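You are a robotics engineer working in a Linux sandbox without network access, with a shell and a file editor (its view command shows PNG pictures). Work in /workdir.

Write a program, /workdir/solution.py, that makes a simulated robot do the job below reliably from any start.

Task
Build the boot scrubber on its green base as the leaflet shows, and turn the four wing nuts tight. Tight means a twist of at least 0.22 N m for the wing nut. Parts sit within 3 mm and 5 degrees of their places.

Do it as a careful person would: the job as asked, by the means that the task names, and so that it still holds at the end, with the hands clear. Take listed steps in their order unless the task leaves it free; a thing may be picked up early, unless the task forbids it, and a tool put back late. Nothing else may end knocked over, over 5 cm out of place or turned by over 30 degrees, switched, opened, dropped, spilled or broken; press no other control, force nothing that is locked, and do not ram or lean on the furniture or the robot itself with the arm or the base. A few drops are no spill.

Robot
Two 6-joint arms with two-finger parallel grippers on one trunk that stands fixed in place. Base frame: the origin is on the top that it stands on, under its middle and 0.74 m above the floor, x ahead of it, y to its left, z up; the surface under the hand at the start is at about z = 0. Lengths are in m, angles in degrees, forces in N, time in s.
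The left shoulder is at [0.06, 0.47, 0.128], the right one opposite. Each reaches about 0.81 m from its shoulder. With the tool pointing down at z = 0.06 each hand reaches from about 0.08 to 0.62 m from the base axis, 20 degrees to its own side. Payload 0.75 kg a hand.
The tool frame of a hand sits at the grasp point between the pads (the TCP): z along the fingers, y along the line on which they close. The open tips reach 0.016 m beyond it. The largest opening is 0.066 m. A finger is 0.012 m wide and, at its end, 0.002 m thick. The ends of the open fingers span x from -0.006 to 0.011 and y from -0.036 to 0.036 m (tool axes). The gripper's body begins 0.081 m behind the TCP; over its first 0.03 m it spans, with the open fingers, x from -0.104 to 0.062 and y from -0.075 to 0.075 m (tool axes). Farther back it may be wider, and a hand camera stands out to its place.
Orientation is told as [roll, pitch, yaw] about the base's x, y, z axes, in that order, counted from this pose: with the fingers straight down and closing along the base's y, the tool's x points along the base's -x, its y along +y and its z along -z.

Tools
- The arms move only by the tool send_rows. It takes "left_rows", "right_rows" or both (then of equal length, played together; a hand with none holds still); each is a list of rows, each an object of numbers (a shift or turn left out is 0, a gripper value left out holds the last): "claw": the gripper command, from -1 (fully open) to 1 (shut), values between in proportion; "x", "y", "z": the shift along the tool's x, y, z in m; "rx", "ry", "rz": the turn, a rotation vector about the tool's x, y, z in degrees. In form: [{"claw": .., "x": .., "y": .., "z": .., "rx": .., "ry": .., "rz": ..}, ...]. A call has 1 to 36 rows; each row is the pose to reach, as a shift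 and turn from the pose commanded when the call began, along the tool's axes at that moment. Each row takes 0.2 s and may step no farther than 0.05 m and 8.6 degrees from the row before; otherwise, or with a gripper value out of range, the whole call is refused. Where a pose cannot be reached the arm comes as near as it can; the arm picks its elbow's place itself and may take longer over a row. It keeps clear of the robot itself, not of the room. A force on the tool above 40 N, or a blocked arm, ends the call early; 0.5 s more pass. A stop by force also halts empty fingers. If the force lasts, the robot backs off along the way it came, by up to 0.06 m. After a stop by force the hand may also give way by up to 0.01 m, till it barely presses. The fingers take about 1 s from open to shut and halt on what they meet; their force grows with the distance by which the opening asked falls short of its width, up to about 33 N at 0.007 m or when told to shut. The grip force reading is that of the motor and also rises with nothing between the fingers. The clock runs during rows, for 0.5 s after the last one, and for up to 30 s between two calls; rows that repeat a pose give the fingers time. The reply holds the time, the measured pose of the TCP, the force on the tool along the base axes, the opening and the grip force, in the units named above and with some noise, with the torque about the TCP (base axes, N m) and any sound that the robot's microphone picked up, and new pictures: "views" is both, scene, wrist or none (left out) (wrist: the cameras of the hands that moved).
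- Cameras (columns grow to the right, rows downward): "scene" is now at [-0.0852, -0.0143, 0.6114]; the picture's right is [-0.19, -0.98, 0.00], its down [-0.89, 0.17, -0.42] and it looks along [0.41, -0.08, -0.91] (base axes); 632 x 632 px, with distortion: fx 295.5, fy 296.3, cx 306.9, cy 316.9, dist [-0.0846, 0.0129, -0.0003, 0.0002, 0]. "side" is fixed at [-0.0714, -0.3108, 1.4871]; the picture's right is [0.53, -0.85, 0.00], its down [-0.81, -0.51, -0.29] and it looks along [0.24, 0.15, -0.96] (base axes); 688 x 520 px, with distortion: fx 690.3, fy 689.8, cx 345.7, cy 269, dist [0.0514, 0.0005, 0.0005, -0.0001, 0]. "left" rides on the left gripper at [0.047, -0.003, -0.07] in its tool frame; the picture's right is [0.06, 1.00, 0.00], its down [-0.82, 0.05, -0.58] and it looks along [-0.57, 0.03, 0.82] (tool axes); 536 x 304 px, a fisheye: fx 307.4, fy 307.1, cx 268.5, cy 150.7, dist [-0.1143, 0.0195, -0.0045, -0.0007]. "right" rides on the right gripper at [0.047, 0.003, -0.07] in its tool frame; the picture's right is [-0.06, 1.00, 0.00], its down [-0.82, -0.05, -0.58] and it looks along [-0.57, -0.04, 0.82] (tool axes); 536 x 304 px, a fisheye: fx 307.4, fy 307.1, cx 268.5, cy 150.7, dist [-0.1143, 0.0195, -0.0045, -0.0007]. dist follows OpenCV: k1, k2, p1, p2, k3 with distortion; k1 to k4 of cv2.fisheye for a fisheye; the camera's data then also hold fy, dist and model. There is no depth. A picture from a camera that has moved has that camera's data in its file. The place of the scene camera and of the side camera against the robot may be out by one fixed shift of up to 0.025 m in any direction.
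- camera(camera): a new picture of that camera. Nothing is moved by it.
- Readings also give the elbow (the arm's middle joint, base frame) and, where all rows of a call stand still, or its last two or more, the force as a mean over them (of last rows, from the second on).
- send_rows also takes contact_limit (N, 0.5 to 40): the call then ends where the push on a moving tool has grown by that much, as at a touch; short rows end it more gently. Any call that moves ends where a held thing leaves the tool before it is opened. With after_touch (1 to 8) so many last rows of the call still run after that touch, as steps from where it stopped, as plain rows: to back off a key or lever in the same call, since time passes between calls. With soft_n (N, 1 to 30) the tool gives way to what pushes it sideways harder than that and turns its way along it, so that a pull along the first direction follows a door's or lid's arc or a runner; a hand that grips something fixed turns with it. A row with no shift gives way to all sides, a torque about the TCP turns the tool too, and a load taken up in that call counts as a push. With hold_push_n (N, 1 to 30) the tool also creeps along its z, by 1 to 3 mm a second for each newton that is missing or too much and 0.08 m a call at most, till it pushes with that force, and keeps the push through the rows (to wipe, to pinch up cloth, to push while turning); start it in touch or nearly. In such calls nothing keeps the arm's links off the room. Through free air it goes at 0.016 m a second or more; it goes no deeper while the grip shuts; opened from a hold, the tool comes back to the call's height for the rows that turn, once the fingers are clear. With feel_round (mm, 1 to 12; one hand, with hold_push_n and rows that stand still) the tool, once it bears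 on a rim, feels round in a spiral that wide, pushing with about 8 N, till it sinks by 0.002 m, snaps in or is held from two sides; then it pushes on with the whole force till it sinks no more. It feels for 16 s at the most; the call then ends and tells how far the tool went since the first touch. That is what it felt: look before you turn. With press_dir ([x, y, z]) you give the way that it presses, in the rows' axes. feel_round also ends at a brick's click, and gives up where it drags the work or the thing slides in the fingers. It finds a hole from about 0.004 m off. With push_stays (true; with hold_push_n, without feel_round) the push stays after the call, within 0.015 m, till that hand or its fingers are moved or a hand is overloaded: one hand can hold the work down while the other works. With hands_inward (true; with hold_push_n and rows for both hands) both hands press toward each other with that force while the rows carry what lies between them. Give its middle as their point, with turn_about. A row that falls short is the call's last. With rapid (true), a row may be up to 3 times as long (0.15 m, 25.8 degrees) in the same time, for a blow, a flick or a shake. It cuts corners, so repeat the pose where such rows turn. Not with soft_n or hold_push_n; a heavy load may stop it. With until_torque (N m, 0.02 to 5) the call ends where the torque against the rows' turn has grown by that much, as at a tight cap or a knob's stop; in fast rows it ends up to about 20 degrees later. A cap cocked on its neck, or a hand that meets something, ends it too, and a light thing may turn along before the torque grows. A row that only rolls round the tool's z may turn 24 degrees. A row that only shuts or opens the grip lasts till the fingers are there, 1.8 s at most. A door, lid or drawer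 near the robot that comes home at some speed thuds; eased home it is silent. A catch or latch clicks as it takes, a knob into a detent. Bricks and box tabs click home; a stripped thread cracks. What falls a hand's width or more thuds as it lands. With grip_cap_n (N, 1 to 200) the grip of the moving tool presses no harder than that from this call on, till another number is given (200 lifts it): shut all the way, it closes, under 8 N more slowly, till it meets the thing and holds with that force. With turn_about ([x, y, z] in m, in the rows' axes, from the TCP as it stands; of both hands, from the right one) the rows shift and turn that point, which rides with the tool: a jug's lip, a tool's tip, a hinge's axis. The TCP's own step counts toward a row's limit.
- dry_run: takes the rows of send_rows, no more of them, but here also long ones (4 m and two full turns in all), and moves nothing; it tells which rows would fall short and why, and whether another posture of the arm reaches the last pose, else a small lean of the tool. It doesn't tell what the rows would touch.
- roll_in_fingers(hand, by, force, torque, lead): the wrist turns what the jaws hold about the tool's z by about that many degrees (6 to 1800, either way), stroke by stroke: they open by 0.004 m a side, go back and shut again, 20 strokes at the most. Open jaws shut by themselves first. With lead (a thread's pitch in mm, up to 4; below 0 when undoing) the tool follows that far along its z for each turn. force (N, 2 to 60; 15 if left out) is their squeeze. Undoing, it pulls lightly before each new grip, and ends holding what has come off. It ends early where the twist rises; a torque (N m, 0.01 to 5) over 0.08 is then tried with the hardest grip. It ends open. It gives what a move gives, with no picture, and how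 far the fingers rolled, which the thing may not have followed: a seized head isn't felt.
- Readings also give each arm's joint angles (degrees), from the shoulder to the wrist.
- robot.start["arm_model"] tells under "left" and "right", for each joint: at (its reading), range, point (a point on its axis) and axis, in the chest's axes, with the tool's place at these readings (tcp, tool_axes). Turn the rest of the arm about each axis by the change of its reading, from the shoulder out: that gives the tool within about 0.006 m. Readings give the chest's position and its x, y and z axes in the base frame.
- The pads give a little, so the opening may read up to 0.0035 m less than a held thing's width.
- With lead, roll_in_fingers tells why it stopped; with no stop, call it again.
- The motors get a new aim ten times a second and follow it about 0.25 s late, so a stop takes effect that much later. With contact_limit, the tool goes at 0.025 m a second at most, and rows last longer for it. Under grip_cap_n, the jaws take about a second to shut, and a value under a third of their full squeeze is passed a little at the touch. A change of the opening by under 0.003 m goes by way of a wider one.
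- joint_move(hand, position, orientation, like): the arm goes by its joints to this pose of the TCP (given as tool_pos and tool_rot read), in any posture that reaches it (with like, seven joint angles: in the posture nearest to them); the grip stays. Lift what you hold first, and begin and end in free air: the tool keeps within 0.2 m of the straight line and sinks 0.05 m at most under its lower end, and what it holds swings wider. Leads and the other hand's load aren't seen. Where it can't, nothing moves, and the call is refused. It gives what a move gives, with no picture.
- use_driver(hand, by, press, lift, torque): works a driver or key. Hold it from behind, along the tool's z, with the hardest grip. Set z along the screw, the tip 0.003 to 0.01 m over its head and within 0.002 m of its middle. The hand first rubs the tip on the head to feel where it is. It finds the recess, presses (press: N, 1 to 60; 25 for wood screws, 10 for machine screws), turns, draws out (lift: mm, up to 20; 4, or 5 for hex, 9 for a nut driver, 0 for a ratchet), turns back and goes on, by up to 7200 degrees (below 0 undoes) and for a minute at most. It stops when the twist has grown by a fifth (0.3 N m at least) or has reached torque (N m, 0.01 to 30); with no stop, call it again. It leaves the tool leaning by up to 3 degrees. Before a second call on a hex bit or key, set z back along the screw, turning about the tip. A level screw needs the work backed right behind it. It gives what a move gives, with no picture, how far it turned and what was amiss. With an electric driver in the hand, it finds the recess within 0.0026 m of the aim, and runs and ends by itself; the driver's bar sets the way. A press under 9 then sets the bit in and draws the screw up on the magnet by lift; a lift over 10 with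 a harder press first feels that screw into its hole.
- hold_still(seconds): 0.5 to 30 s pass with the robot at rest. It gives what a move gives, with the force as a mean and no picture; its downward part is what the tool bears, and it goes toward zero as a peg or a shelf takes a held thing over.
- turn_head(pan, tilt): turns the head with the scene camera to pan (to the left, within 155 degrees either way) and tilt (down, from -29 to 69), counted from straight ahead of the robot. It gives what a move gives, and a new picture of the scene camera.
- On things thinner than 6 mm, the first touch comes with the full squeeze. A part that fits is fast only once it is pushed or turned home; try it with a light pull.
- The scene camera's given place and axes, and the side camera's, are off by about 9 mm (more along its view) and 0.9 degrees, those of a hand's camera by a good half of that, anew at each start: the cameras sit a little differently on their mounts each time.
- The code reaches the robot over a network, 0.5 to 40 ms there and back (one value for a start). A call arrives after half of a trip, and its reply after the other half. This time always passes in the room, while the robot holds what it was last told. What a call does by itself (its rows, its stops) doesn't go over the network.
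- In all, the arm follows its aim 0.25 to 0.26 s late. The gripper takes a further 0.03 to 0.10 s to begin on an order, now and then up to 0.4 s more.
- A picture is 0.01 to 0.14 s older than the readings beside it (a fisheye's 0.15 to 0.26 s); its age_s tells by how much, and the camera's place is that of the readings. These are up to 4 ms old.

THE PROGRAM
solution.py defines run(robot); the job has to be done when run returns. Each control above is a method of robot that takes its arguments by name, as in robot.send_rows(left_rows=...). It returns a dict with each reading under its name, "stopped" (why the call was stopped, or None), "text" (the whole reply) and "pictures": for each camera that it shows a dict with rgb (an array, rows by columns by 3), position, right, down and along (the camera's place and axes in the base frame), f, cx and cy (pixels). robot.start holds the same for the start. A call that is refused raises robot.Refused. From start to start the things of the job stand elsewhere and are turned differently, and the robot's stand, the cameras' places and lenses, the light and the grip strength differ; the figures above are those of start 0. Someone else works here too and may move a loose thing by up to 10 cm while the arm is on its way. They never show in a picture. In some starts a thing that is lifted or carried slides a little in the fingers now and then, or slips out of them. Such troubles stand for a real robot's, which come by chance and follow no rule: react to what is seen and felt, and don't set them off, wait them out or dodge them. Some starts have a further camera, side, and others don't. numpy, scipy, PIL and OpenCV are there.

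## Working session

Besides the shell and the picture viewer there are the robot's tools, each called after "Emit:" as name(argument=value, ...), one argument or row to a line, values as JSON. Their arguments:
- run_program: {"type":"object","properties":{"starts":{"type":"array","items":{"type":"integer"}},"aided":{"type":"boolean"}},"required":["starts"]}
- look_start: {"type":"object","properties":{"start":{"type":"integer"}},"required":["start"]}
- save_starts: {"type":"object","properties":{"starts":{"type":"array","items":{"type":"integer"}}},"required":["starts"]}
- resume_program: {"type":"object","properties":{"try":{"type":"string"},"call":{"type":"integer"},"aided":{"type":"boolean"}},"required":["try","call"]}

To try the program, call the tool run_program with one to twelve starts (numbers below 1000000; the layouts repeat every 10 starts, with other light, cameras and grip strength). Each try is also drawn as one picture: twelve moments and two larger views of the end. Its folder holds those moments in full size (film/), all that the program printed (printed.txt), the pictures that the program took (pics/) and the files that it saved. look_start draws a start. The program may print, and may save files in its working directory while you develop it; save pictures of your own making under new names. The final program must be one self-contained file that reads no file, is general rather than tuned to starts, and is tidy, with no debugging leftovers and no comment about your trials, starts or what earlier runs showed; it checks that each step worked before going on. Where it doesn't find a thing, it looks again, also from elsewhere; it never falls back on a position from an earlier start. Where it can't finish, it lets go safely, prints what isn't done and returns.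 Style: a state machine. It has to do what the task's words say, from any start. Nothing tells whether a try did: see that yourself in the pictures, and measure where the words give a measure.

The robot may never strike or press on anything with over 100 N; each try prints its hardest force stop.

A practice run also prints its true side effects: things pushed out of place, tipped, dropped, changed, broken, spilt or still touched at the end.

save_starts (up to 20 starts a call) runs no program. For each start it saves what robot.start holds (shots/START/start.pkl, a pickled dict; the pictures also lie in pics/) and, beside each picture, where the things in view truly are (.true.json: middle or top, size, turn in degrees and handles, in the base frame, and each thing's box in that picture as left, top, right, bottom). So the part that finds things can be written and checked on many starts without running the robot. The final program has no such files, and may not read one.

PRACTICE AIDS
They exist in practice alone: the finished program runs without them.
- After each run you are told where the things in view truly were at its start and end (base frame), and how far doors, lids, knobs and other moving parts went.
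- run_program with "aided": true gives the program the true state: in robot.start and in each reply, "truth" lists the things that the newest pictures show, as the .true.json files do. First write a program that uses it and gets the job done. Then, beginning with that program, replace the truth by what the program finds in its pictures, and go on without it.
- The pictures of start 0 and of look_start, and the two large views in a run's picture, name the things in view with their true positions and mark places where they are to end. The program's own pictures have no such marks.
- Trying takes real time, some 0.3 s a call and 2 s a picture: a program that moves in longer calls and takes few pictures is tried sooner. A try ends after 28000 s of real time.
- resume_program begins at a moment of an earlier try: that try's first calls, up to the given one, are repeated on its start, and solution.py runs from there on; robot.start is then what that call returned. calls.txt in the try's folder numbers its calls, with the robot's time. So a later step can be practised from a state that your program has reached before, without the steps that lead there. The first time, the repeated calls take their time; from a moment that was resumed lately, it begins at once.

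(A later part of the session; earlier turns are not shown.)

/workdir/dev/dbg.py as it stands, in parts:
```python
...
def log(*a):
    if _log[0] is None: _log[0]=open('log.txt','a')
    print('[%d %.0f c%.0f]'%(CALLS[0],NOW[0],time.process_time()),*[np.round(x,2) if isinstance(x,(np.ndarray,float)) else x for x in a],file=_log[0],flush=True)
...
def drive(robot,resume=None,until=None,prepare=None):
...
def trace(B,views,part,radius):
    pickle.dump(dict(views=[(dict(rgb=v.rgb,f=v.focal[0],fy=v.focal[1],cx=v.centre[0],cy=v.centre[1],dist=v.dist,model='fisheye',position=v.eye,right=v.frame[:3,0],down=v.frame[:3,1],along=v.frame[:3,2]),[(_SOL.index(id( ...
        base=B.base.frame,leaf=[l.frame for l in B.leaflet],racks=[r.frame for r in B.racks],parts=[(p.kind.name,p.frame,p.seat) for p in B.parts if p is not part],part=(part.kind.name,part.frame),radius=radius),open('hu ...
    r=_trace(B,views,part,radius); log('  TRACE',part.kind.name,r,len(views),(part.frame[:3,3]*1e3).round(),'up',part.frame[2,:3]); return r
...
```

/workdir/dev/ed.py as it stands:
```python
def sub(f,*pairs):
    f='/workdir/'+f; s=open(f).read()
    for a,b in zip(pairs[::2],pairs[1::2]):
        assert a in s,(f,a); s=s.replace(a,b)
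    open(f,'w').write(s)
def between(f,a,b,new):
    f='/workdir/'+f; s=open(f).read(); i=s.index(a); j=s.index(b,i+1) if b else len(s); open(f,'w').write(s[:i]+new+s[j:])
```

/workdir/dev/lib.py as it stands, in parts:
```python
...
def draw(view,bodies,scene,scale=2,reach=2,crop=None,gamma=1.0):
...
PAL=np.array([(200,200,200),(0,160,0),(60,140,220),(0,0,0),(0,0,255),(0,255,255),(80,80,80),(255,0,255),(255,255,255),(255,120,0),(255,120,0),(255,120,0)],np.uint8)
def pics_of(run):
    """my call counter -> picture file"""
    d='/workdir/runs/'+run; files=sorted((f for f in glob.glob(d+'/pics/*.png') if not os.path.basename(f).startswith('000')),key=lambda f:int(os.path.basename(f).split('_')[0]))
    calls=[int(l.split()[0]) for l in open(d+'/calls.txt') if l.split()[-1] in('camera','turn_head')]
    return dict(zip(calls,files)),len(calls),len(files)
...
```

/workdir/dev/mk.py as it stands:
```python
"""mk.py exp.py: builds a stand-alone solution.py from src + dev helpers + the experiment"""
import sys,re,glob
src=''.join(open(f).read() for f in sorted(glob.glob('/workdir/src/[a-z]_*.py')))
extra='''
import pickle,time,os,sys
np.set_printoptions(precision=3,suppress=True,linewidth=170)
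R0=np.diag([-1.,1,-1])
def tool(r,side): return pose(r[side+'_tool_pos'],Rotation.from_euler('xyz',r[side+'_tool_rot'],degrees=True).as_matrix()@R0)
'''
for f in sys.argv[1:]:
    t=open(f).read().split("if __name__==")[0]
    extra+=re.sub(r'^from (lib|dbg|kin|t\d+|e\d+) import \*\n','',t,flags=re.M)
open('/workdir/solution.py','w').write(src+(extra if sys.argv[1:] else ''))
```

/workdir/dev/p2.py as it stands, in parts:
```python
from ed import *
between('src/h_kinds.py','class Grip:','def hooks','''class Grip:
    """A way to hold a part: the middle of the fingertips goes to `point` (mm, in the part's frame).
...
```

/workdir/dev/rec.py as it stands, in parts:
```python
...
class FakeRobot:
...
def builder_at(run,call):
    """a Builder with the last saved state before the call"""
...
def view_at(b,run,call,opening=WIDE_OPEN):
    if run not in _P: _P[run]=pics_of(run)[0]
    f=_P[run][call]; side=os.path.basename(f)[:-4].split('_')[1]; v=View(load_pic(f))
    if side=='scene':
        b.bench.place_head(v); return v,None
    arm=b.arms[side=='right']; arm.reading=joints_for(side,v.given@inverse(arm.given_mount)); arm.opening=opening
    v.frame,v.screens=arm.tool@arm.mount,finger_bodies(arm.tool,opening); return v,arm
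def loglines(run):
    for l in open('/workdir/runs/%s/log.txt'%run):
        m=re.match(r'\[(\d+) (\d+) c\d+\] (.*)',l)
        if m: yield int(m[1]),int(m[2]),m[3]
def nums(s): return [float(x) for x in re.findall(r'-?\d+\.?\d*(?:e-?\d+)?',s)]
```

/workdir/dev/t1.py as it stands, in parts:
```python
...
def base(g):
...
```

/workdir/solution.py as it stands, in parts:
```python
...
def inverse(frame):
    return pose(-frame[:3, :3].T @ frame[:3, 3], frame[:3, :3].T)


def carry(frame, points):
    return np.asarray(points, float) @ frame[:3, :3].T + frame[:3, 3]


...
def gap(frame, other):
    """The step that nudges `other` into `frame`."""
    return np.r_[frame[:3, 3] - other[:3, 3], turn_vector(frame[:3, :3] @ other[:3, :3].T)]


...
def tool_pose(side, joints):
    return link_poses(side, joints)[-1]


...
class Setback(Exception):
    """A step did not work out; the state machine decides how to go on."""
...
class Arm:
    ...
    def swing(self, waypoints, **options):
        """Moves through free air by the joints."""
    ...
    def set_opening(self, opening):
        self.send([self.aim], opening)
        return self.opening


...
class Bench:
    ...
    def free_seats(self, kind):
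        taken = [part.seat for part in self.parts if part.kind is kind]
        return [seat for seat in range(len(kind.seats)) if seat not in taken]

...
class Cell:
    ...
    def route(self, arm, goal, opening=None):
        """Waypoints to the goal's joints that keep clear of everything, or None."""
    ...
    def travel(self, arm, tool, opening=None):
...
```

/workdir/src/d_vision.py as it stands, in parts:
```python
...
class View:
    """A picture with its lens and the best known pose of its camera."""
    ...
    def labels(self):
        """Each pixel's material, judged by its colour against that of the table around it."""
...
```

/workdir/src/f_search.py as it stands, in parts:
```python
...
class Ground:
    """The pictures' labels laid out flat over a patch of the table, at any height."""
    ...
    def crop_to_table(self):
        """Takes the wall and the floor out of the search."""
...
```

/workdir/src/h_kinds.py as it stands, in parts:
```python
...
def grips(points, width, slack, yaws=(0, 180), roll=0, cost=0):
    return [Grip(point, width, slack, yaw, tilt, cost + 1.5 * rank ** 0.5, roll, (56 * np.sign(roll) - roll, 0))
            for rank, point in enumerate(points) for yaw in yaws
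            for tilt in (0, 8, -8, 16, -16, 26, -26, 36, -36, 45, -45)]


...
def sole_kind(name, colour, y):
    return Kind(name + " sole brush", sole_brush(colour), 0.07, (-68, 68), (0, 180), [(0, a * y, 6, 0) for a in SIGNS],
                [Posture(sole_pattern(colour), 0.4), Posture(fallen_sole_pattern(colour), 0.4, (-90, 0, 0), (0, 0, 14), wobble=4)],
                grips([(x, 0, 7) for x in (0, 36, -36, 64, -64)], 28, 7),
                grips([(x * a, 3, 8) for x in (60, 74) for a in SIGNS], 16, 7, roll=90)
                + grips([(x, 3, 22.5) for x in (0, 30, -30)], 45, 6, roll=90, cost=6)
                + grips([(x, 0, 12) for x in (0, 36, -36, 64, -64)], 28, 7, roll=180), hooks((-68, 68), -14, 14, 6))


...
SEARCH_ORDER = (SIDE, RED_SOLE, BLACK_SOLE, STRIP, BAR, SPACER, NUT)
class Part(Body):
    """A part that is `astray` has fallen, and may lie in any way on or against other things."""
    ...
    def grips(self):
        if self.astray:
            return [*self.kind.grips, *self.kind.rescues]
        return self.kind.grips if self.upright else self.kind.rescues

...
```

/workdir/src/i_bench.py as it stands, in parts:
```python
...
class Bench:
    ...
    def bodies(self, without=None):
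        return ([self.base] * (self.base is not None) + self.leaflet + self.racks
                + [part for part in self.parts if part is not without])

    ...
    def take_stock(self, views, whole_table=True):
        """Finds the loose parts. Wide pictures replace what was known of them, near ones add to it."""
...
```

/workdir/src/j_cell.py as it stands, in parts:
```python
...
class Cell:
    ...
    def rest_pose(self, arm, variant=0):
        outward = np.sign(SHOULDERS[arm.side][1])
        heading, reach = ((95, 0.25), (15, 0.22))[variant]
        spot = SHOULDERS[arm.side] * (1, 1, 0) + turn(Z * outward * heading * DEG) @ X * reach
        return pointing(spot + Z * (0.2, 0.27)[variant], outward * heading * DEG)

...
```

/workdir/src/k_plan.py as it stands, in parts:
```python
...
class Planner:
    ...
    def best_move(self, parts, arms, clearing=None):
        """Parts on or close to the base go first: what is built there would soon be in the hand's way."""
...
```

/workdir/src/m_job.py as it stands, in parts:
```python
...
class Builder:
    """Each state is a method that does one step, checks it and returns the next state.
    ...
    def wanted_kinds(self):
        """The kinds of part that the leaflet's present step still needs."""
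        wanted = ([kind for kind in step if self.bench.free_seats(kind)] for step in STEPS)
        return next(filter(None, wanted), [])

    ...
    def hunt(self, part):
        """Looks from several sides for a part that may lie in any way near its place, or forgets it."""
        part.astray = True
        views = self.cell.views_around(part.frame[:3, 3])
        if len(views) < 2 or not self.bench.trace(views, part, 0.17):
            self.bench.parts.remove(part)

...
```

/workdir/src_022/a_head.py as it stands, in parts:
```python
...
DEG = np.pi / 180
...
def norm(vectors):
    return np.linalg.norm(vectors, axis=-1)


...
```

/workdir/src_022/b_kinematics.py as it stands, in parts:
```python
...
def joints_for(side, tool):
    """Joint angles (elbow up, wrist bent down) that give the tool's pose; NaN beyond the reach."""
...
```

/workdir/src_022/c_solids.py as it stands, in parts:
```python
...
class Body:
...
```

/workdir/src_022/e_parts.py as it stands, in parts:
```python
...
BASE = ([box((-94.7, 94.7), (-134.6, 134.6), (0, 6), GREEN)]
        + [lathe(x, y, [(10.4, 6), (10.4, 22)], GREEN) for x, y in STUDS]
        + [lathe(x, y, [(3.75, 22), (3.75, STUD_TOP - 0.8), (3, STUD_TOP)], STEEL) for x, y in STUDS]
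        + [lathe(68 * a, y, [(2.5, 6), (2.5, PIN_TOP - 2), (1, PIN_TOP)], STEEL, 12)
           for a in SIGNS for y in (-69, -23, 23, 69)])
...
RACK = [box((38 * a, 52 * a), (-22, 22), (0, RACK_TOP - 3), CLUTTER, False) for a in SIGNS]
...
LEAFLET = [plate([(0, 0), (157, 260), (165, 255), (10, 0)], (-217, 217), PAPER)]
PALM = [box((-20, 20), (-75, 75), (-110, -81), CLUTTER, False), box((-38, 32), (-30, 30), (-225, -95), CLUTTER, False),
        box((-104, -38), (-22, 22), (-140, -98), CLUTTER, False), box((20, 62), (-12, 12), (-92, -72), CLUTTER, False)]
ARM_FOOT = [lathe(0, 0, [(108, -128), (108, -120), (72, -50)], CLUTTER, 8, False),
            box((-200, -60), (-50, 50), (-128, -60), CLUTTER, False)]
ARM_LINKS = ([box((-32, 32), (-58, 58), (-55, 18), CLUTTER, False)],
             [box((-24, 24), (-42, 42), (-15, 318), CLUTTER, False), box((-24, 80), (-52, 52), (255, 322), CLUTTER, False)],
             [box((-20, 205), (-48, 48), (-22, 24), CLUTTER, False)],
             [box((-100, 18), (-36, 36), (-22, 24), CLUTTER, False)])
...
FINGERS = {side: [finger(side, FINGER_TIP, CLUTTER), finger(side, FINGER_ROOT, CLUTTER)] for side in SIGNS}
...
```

```bash
cd /workdir; cut -c1-190 runs/023_start58/log.txt | grep -v glide | head -60
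```

```text
[121 0 c1] adjust 1.21 [ 317.02 -152.85    2.82] -0.16
[124 0 c1] == choose
[124 0 c1] == review
[126 267 c1]   go_and_see r True
[127 267 c2]    fit d127_0_track_base.jpg 220/265 | -0.5 0.8 -0.0 0.0 0.0 0.1
[127 267 c2]   track_base True [ 316.51 -154.04    2.82] -0.04
[128 269 c2]   go_and_see r True
[130 274 c2]   go_and_see r True
[136 296 c2]   go_and_see l True
[137 296 c2]   go_and_see l False
[137 296 c2]    fit d137_1_trace.jpg 218/260 | -0.3 -0.5 -0.6 0.0 -0.1 -0.0
[137 296 c2]    fit d137_2_trace.jpg 199/221 | 0.6 -0.6 -0.4 0.1 0.1 -0.0
[137 296 c2]    fit d137_3_trace.jpg 231/286 | -0.7 -0.3 -0.5 -0.1 -0.1 -0.0
[137 296 c5]    fit d137_4_trace.jpg 71/74 79/81 45/48 | -1.6 -2.3 0.5 -5.3 0.0 1.5
[137 296 c5]    fit d137_5_trace.jpg 71/74 79/81 45/48 | -1.8 -1.5 -0.1 -4.2 0.8 2.0
[137 296 c5]    fit d137_6_trace.jpg 71/74 79/81 45/48 | 0.9 -1.0 0.1 -0.8 -0.2 1.3
[137 296 c5]    fit d137_7_trace.jpg 71/74 79/81 45/48 | -1.8 -2.5 -0.1 -4.1 1.2 0.8
[137 296 c5]    fit d137_8_trace.jpg 71/74 79/81 45/48 | -0.5 -1.1 0.0 -2.3 0.7 0.5
[137 296 c5]    fit d137_9_trace.jpg 71/74 79/81 45/48 | 0.6 -1.2 -0.2 -0.1 -0.3 3.0
[137 296 c5]   TRACE black sole brush True 3 [317. -77.  25.] up [ 0.   -0.99 -0.12]
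[137 296 c5] == choose
[142 315 c6] stock bla(316,-77) sid(308,-452) sid(258,-350) red(423,225) red(103,271) cov(313,-548) cov(319,-608) scr(491,105) scr(589,50) spa(423,-331) spa(475,-366) spa(458,-506) win(447,-
[142 315 c6] == grasp right black sole brush seat None tilt 0 at [317. -77.  25.] 0 to [ 140. -100.]
[145 330 c7]    fit d145_0_still_there.jpg 74/75 | -0.3 0.3 -0.0 0.0 0.0 0.1
[145 330 c7]    agree 0.99 still_there
[145 330 c7]   still_there True
[151 340 c7]      open r 0.0 -> 44.5
[156 351 c7] == lay_down
[163 374 c7]      open r 52.0 -> 52.3
[165 380 c7] == choose
[165 380 c7] == inspect right black sole brush seat 1 tilt 0 at [ 140. -100.    0.] -90 to [317. -85.]
[167 390 c7]   go_and_see r True
[168 390 c7]    fit d168_1_try_posture.jpg 57/105 | -0.1 0.1 1.2 0.0 -0.0 -0.6
[168 390 c8]    fit d168_2_try_posture.jpg 26/129 | -0.5 -0.1 0.0 0.2 0.0 -0.3
[168 390 c8]   pinpoint True [135.8 -97.    1.2] 89.4
[168 390 c8] == grasp right black sole brush seat 1 tilt 0 at [136. -97.   1.] 89 to [317. -85.]
[171 395 c8]    fit d171_3_still_there.jpg 26/26 | 0.4 -1.0 -0.2 -0.0 0.0 -0.3
[171 395 c8]    agree 0.85 still_there
[171 395 c8]   still_there True
[176 404 c8]      open r 0.0 -> 27.3
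[177 407 c8] == bring
[180 426 c8]   go_and_see l True
[180 426 c8] == align
[182 426 c8]    fit d182_4_measure_held.jpg 204/252 | -1.9 -0.0 0.3 -0.1 -0.0 -0.2
[182 426 c8]    fit d182_5_measure_held.jpg 0/0 80/85 36/40 202/248 | 0.2 -0.1 1.1 0.2 -0.0 0.0 | 0.4 0.1 4.5 -0.1 -0.5 0.0 | -0.2 0.0 -0.2 -0.0 0.0 -0.0
[182 426 c8]    fit d182_6_measure_held.jpg 0/0 79/80 37/42 205/248 | 0.2 -0.5 0.2 0.1 0.0 -0.0 | 0.6 0.0 0.3 -0.1 0.1 0.1 | -0.1 -0.1 -0.0 -0.0 0.0 -0.0
[182 426 c8]    fit d182_7_measure_held.jpg 0/0 79/85 35/41 202/248 | 0.1 -0.1 1.1 0.2 -0.0 0.0 | -0.1 0.1 4.6 -0.1 -0.5 0.0 | -0.2 0.0 -0.2 -0.0 0.0 0.0
[182 426 c8]   held 0.95 True from target [ 0.4 -0.1 70.5 -0.3 -0.2 -0.1] in hand [-0.2 -0.1  5.1 -0.1  0.8  0.1]
[186 431 c8]    fit d186_8_measure_held.jpg 195/226 | -1.9 0.1 0.3 -0.1 0.0 -0.1
[186 431 c9]    fit d186_9_measure_held.jpg 0/0 67/78 35/35 198/224 | -0.7 -0.6 -0.1 0.1 -0.2 0.1 | 0.5 0.1 0.8 -0.1 0.1 0.1 | -0.2 -0.1 0.0 -0.0 0.0 -0.0
[186 431 c9]    fit d186_0_measure_held.jpg 0/0 67/78 35/35 198/224 | -0.7 -0.6 -0.1 0.1 -0.1 0.1 | 0.5 0.1 0.8 -0.1 0.6 0.1 | -0.2 -0.1 0.0 -0.0 0.0 -0.0
[186 431 c9]   held 0.83 True from target [ 1.5 -0.1 22.9  0.1 -0.2  0.1] in hand [ 0.3 -0.1  5.9 -0.1  0.7  0.1]
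[186 431 c9] == insert
[194 440 c9]    fit d194_1_measure_held.jpg 183/207 | -2.0 0.2 0.0 -0.1 0.0 -0.1
[194 440 c9]    fit d194_2_measure_held.jpg 0/0 70/74 37/37 183/205 | -0.8 -0.9 -0.1 0.1 -0.1 0.1 | 0.1 0.1 -0.1 -0.0 0.1 0.1 | -0.2 -0.1 0.1 -0.0 0.0 -0.0
[194 440 c9]   held 0.91 True from target [0.3 0.1 8.7 0.2 0.1 0. ] in hand [ 0.5 -0.1  5.9 -0.   0.6  0.1]
[194 440 c9]   on_pegs True
[194 440 c9] == lower
[198 444 c9]    fit d198_3_measure_held.jpg 171/202 | -1.9 0.2 -0.0 -0.1 0.0 -0.1
[198 444 c9]    fit d198_4_measure_held.jpg 0/0 68/74 38/38 171/201 | -0.9 -0.9 -0.3 0.1 -0.1 0.0 | -0.1 0.1 0.0 -0.0 -0.1 0.1 | -0.1 -0.1 0.0 -0.0 0.0 -0.0
```

View /workdir/runs/023_start58/film.png

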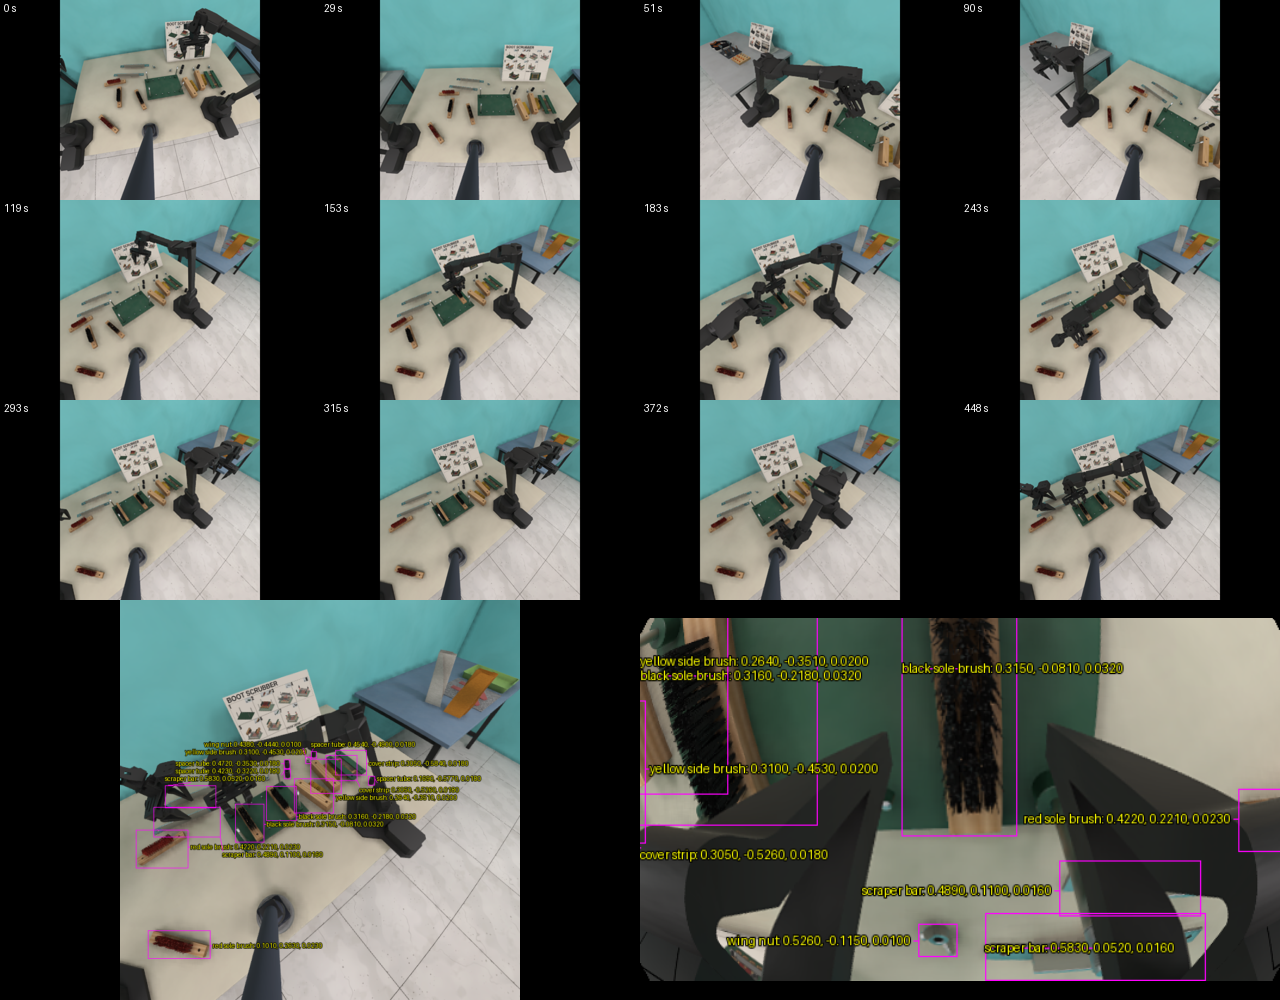

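```bash
cd /workdir/dev; cat > t45.py <<'E'
from rec import *
import collections
S=collections.defaultdict(list)
for d in sorted(glob.glob('/workdir/runs/%s_start*'%(sys.argv[1] if len(sys.argv)>1 else '02*'))):
    run=os.path.basename(d)
    if not os.path.exists(d+'/log.txt'): continue
    first=False
    for c,t,s in loglines(run):
        if s.startswith('== grasp'): kind=re.match(r'== grasp \w+ (.*) seat',s)[1].replace('black ','').replace('red ',''); first=True
        if s.startswith('  held') and first:
            v=nums(s); first=False; S[kind].append((run[-2:],v[9],v[11]))
for k,v in S.items(): print(k,len(v),' '.join('%s:%.0f/%.0f'%x for x in v if abs(x[1])>2.8 or abs(x[2])>4))
E
python3 t45.py
```

```text
sole brush 62 30:3/-1 31:3/-0 35:7/18 53:6/0 54:-4/0 58:6/1 58:5/1
scraper bar 27 39:4/0 56:-4/0 59:3/0
spacer tube 46 35:-4/-1 35:-6/2 39:-4/1 51:-3/2 53:-3/2 54:-4/1 59:-4/1
side brush 22 35:4/-3 39:3/-0 54:7/-6
cover strip 21 30:0/9
wing nut 61 30:-1/-5 30:-1/5 30:-1/-7 30:-2/7 30:-1/-5 30:-1/-8 34:4/-2 34:3/3 34:-3/-7 34:-0/-5 34:-2/-4 35:-4/6 35:-2/-13 35:-0/-4 39:-3/-7 51:1/4 51:-3/-6 51:3/-4 53:-1/4 55:-3/5 59:-2/6 59:-1/5
```

```bash
cd /workdir/dev; python3 - <<'E'
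from ed import *
sub('src/h_kinds.py','''                grips([(x, 0, 7) for x in (0, 36, -36, 64, -64)], 28, 7),
''','''                grips([(0, 0, 4), (0, 0, 7)] + [(x, 0, 6) for x in (36, -36, 64, -64)], 28, 7),
''')
E
cat > t46.py <<'E'
# offline hunt: t46.py file.pkl ...
from rec import *
import resource
SOLIDS=[FINGERS[-1],FINGERS[1],ARM_FOOT,*ARM_LINKS,PALM]
KIND={k.name:k for k in SEARCH_ORDER}
def load_hunt(f):
    H=pickle.load(open(f,'rb')); run=f.split('/')[-2]
    try: b=builder_at(run,int(re.findall(r'\d+',os.path.basename(f))[0]))
    except Exception: b=Builder(FakeRobot())
    B=b.bench; B.base=Body(BASE,H['base']); B.leaflet=[Body(LEAFLET,x) for x in H['leaf']]; B.racks=[Body(RACK,x) for x in H['racks']]; B.parts=[]
    for n,x,seat in H['parts']:
        p=Part(KIND[n],x); p.seat=seat; B.parts.append(p)
    part=Part(KIND[H['part'][0]],H['part'][1]); part.astray=True; B.parts.append(part); views=[]
    for pic,scr in H['views']:
        v=View(pic); v.screens=[Body(SOLIDS[i],x) for i,x in scr]; views.append(v)
    for a in b.arms: a.reading=joints_for(a.side,b.cell.rest_pose(a))
    return b,views,part,H['radius']
if __name__=='__main__':
    ims=[]
    for f in sys.argv[1:]:
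        b,views,part,r=load_hunt(f); B=b.bench; t=time.time(); ok=B.trace(views,part,r); t=time.time()-t
        m=b.planner.best_move([part],b.arms) if ok else None
        print(f.split('/')[-2:],part.kind.name,ok,(part.frame[:3,3]*1e3).round(),part.frame[2,:3].round(2),'%.1fs'%t,m and (m.arm.side,m.part is part,m.seat,round(m.grip.tilt/DEG),m.grip.width),'rss',resource.getrusage(0).ru_maxrss//1024,flush=True)
        row=[draw(v,[part],B.bodies(),1) for v in views[:3]]; ims.append(np.hstack(row+[row[0]*0]*(3-len(row))))
    cv2.imwrite('/workdir/v/hunt.jpg',np.vstack(ims),[1,88])
E
python3 t46.py ../runs/023_start58/hunt_137.pkl; python3 t22.py 0 1| cut -c1-200; free -m; cat /sys/fs/cgroup/memory.max 2>/dev/null
```

```text
['023_start58', 'hunt_137.pkl'] black sole brush True [317. -77.  25.] [ 0.   -0.99 -0.12] 3.5s ('right', True, None, 0, 0.045) rss 201
0 16 1.8s redR16 blaR redL>(0.14,0.00) redR blaL>(0.14,0.00) blaR scrL>(0.14,0.00) scrR scrL>(0.14,0.00) scrR spaR spaR spaR spaR16 sidR sidR8 covR covR winR8>(0.14,0.00) winR winR
1 16 1.2s blaL blaL redL redL scrL scrL spaR spaR spaL spaR>(0.12,0.00) spaL sidR sidR>(0.10,0.00) sidL covR covR>(0.10,0.00) covL winL8>(0.40,0.33) winL winL
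               total        used        free      shared  buff/cache   available
Mem:            3984         405        3451          13         371        3579
Swap:              0           0           0
```

View /workdir/v/hunt.jpg

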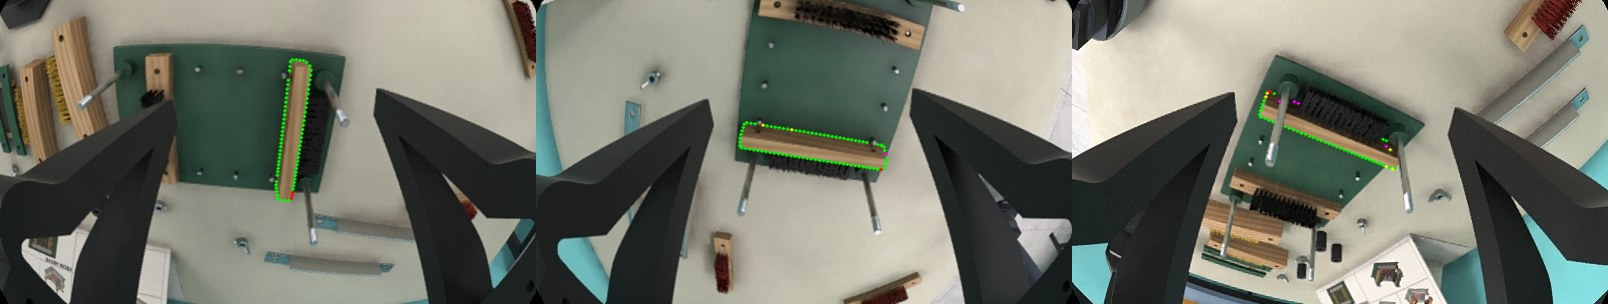

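```bash
cd /workdir/dev; python3 - <<'E'
from ed import *
sub('src/h_kinds.py','''grips([(0, 0, 4), (0, 0, 7)] + [(x, 0, 6) for x in (36, -36, 64, -64)], 28, 7),''','''grips([(0, 0, 4)] + [(x, 0, 7) for x in (0, 36, -36, 64, -64)], 28, 7),''')
E
cat > t47.py <<'E'
from rec import *
ims=[]
for run in sys.argv[1:]:
    L=list(loglines(run)); P=pics_of(run)[0]; spans=[]
    H=[(c,s.split()[1]) for c,t,s in L if s.startswith('== ')]
    for (c,n),(c2,_) in zip(H,H[1:]):
        if n=='search': spans+=[k for k in P if c<k<=c2 and 'scene' not in P[k]]
    seen=[]
    for k in spans:
        b=builder_at(run,k); B=b.bench; v,arm=view_at(b,run,k)
        if any(norm(v.eye-e)<0.03 for e in seen): continue
        seen.append(v.eye); kinds=b.wanted_kinds(); B.upset.update(kinds); B.parts=[p for p in B.parts if p.seat is not None or p.kind not in kinds]; old=list(B.parts)
        v.screens+=arm.bodies()[:1]
        B.take_stock([v],False); new=[p for p in B.parts if p not in old]
        print(run,k,[(p.kind.name[:3],*(p.frame[:2,3]*1e3).round().tolist()) for p in new])
        g=Ground([v]); g.crop_to_table(); ims.append(np.hstack([draw(v,new,B.bodies(),1),PAL[g.labels[0]]]))
ims=ims[:12]; ims+=[ims[0]*0]*(len(ims)%2)
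cv2.imwrite('/workdir/v/comb.jpg',cv2.resize(np.vstack([np.hstack(ims[i:i+2]) for i in range(0,len(ims),2)]),None,fx=0.7,fy=0.7))
E
python3 t47.py 022_start57 022_start54 022_start52
```

```text
022_start57 241 []
022_start54 1038 [('win', 623.0, -36.0), ('win', 651.0, -36.0)]
022_start54 1040 []
022_start54 1042 []
022_start54 1044 []
022_start54 1046 []
022_start54 1048 []
022_start54 1050 []
022_start54 1052 [('cov', 139.0, 4.0)]
022_start54 1054 [('win', 151.0, 74.0), ('win', 147.0, -0.0)]
022_start54 1056 [('cov', 143.0, 6.0)]
022_start54 1058 []
022_start54 1060 []
022_start54 1062 []
022_start54 1064 []
022_start54 1067 []
022_start54 1070 [('win', 451.0, -436.0)]
022_start54 1072 []
022_start54 1075 []
022_start52 1171 [('win', 603.0, -144.0), ('win', 651.0, -156.0), ('win', 623.0, -148.0)]
```

View /workdir/v/comb.jpg

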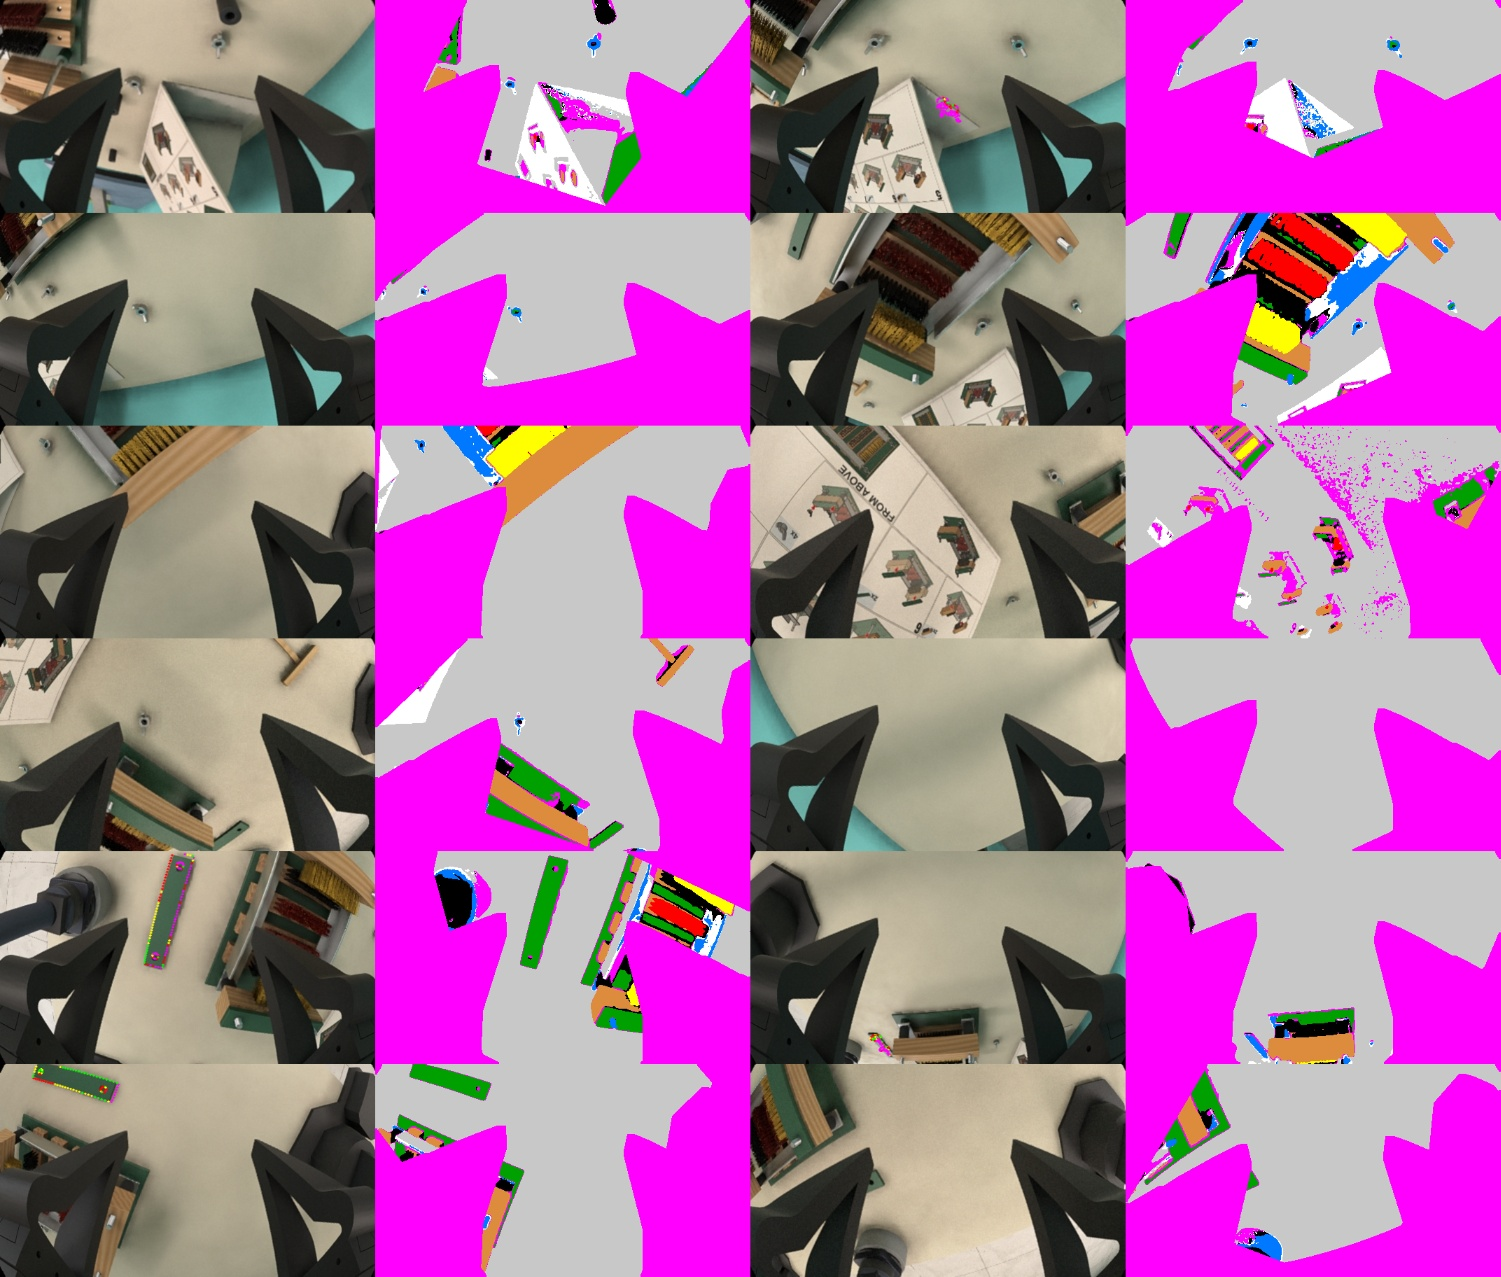

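```bash
cd /workdir/dev; cat > e13.py <<'E'
from dbg import *
PLANS=[['sole','sole','side','strip'],['bar','spacer','side','nut'],['sole','side','spacer','nut'],['sole','bar','side','strip']]
def run(robot):
    import re,zlib
    seed=zlib.crc32(np.asarray(robot.start['pictures']['scene']['rgb']).tobytes()); rng=np.random.default_rng(seed)
    plan=list(PLANS[seed%4]); log('PLAN',plan); travel=Cell.travel
    def dropping(cell,arm,tool,opening=None):
        word=arm in cell.held and sys._getframe(1).f_code.co_name=='bring' and [w for w in plan if w in cell.held[arm][0].kind.name]
        if word and (rng.random()<0.5 or len(cell.bench.free_seats(cell.held[arm][0].kind))==1):
            plan.remove(word[0]); route=cell.route(arm,joints_for(arm.side,tool))
            f=rng.uniform(0.55,1) if rng.random()<0.7 else rng.uniform(0,0.3)
            if route:
                pts=np.array([arm.joints,*route]); s=np.r_[0,np.cumsum([norm(gap(tool_pose(arm.side,a),tool_pose(arm.side,b))[:3]) for a,b in zip(pts,pts[1:])])]
                stop=np.array([np.interp(f*s[-1],s,pts[:,j]) for j in range(6)])
                arm.swing([p for p,d in zip(pts[1:],s[1:]) if d<f*s[-1]]+[stop])
                log('DROP',word[0],'f %.2f'%f,(arm.tool[:3,3]*1e3).round(),'from base',(carry(inverse(cell.bench.base.frame),arm.tool[:3,3])*1e3).round())
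                arm.set_opening(arm.opening+0.006); arm.set_opening(0); arm.shut=False
                raise Setback('dropped on purpose')
        return travel(cell,arm,tool,opening)
    Cell.travel=dropping
    drive(robot)
E
python3 mk.py dbg.py e13.py; python3 -m pyflakes ../solution.py 2>/dev/null | head; cp -r ../src ../src_024
```

```text
(no output)
```

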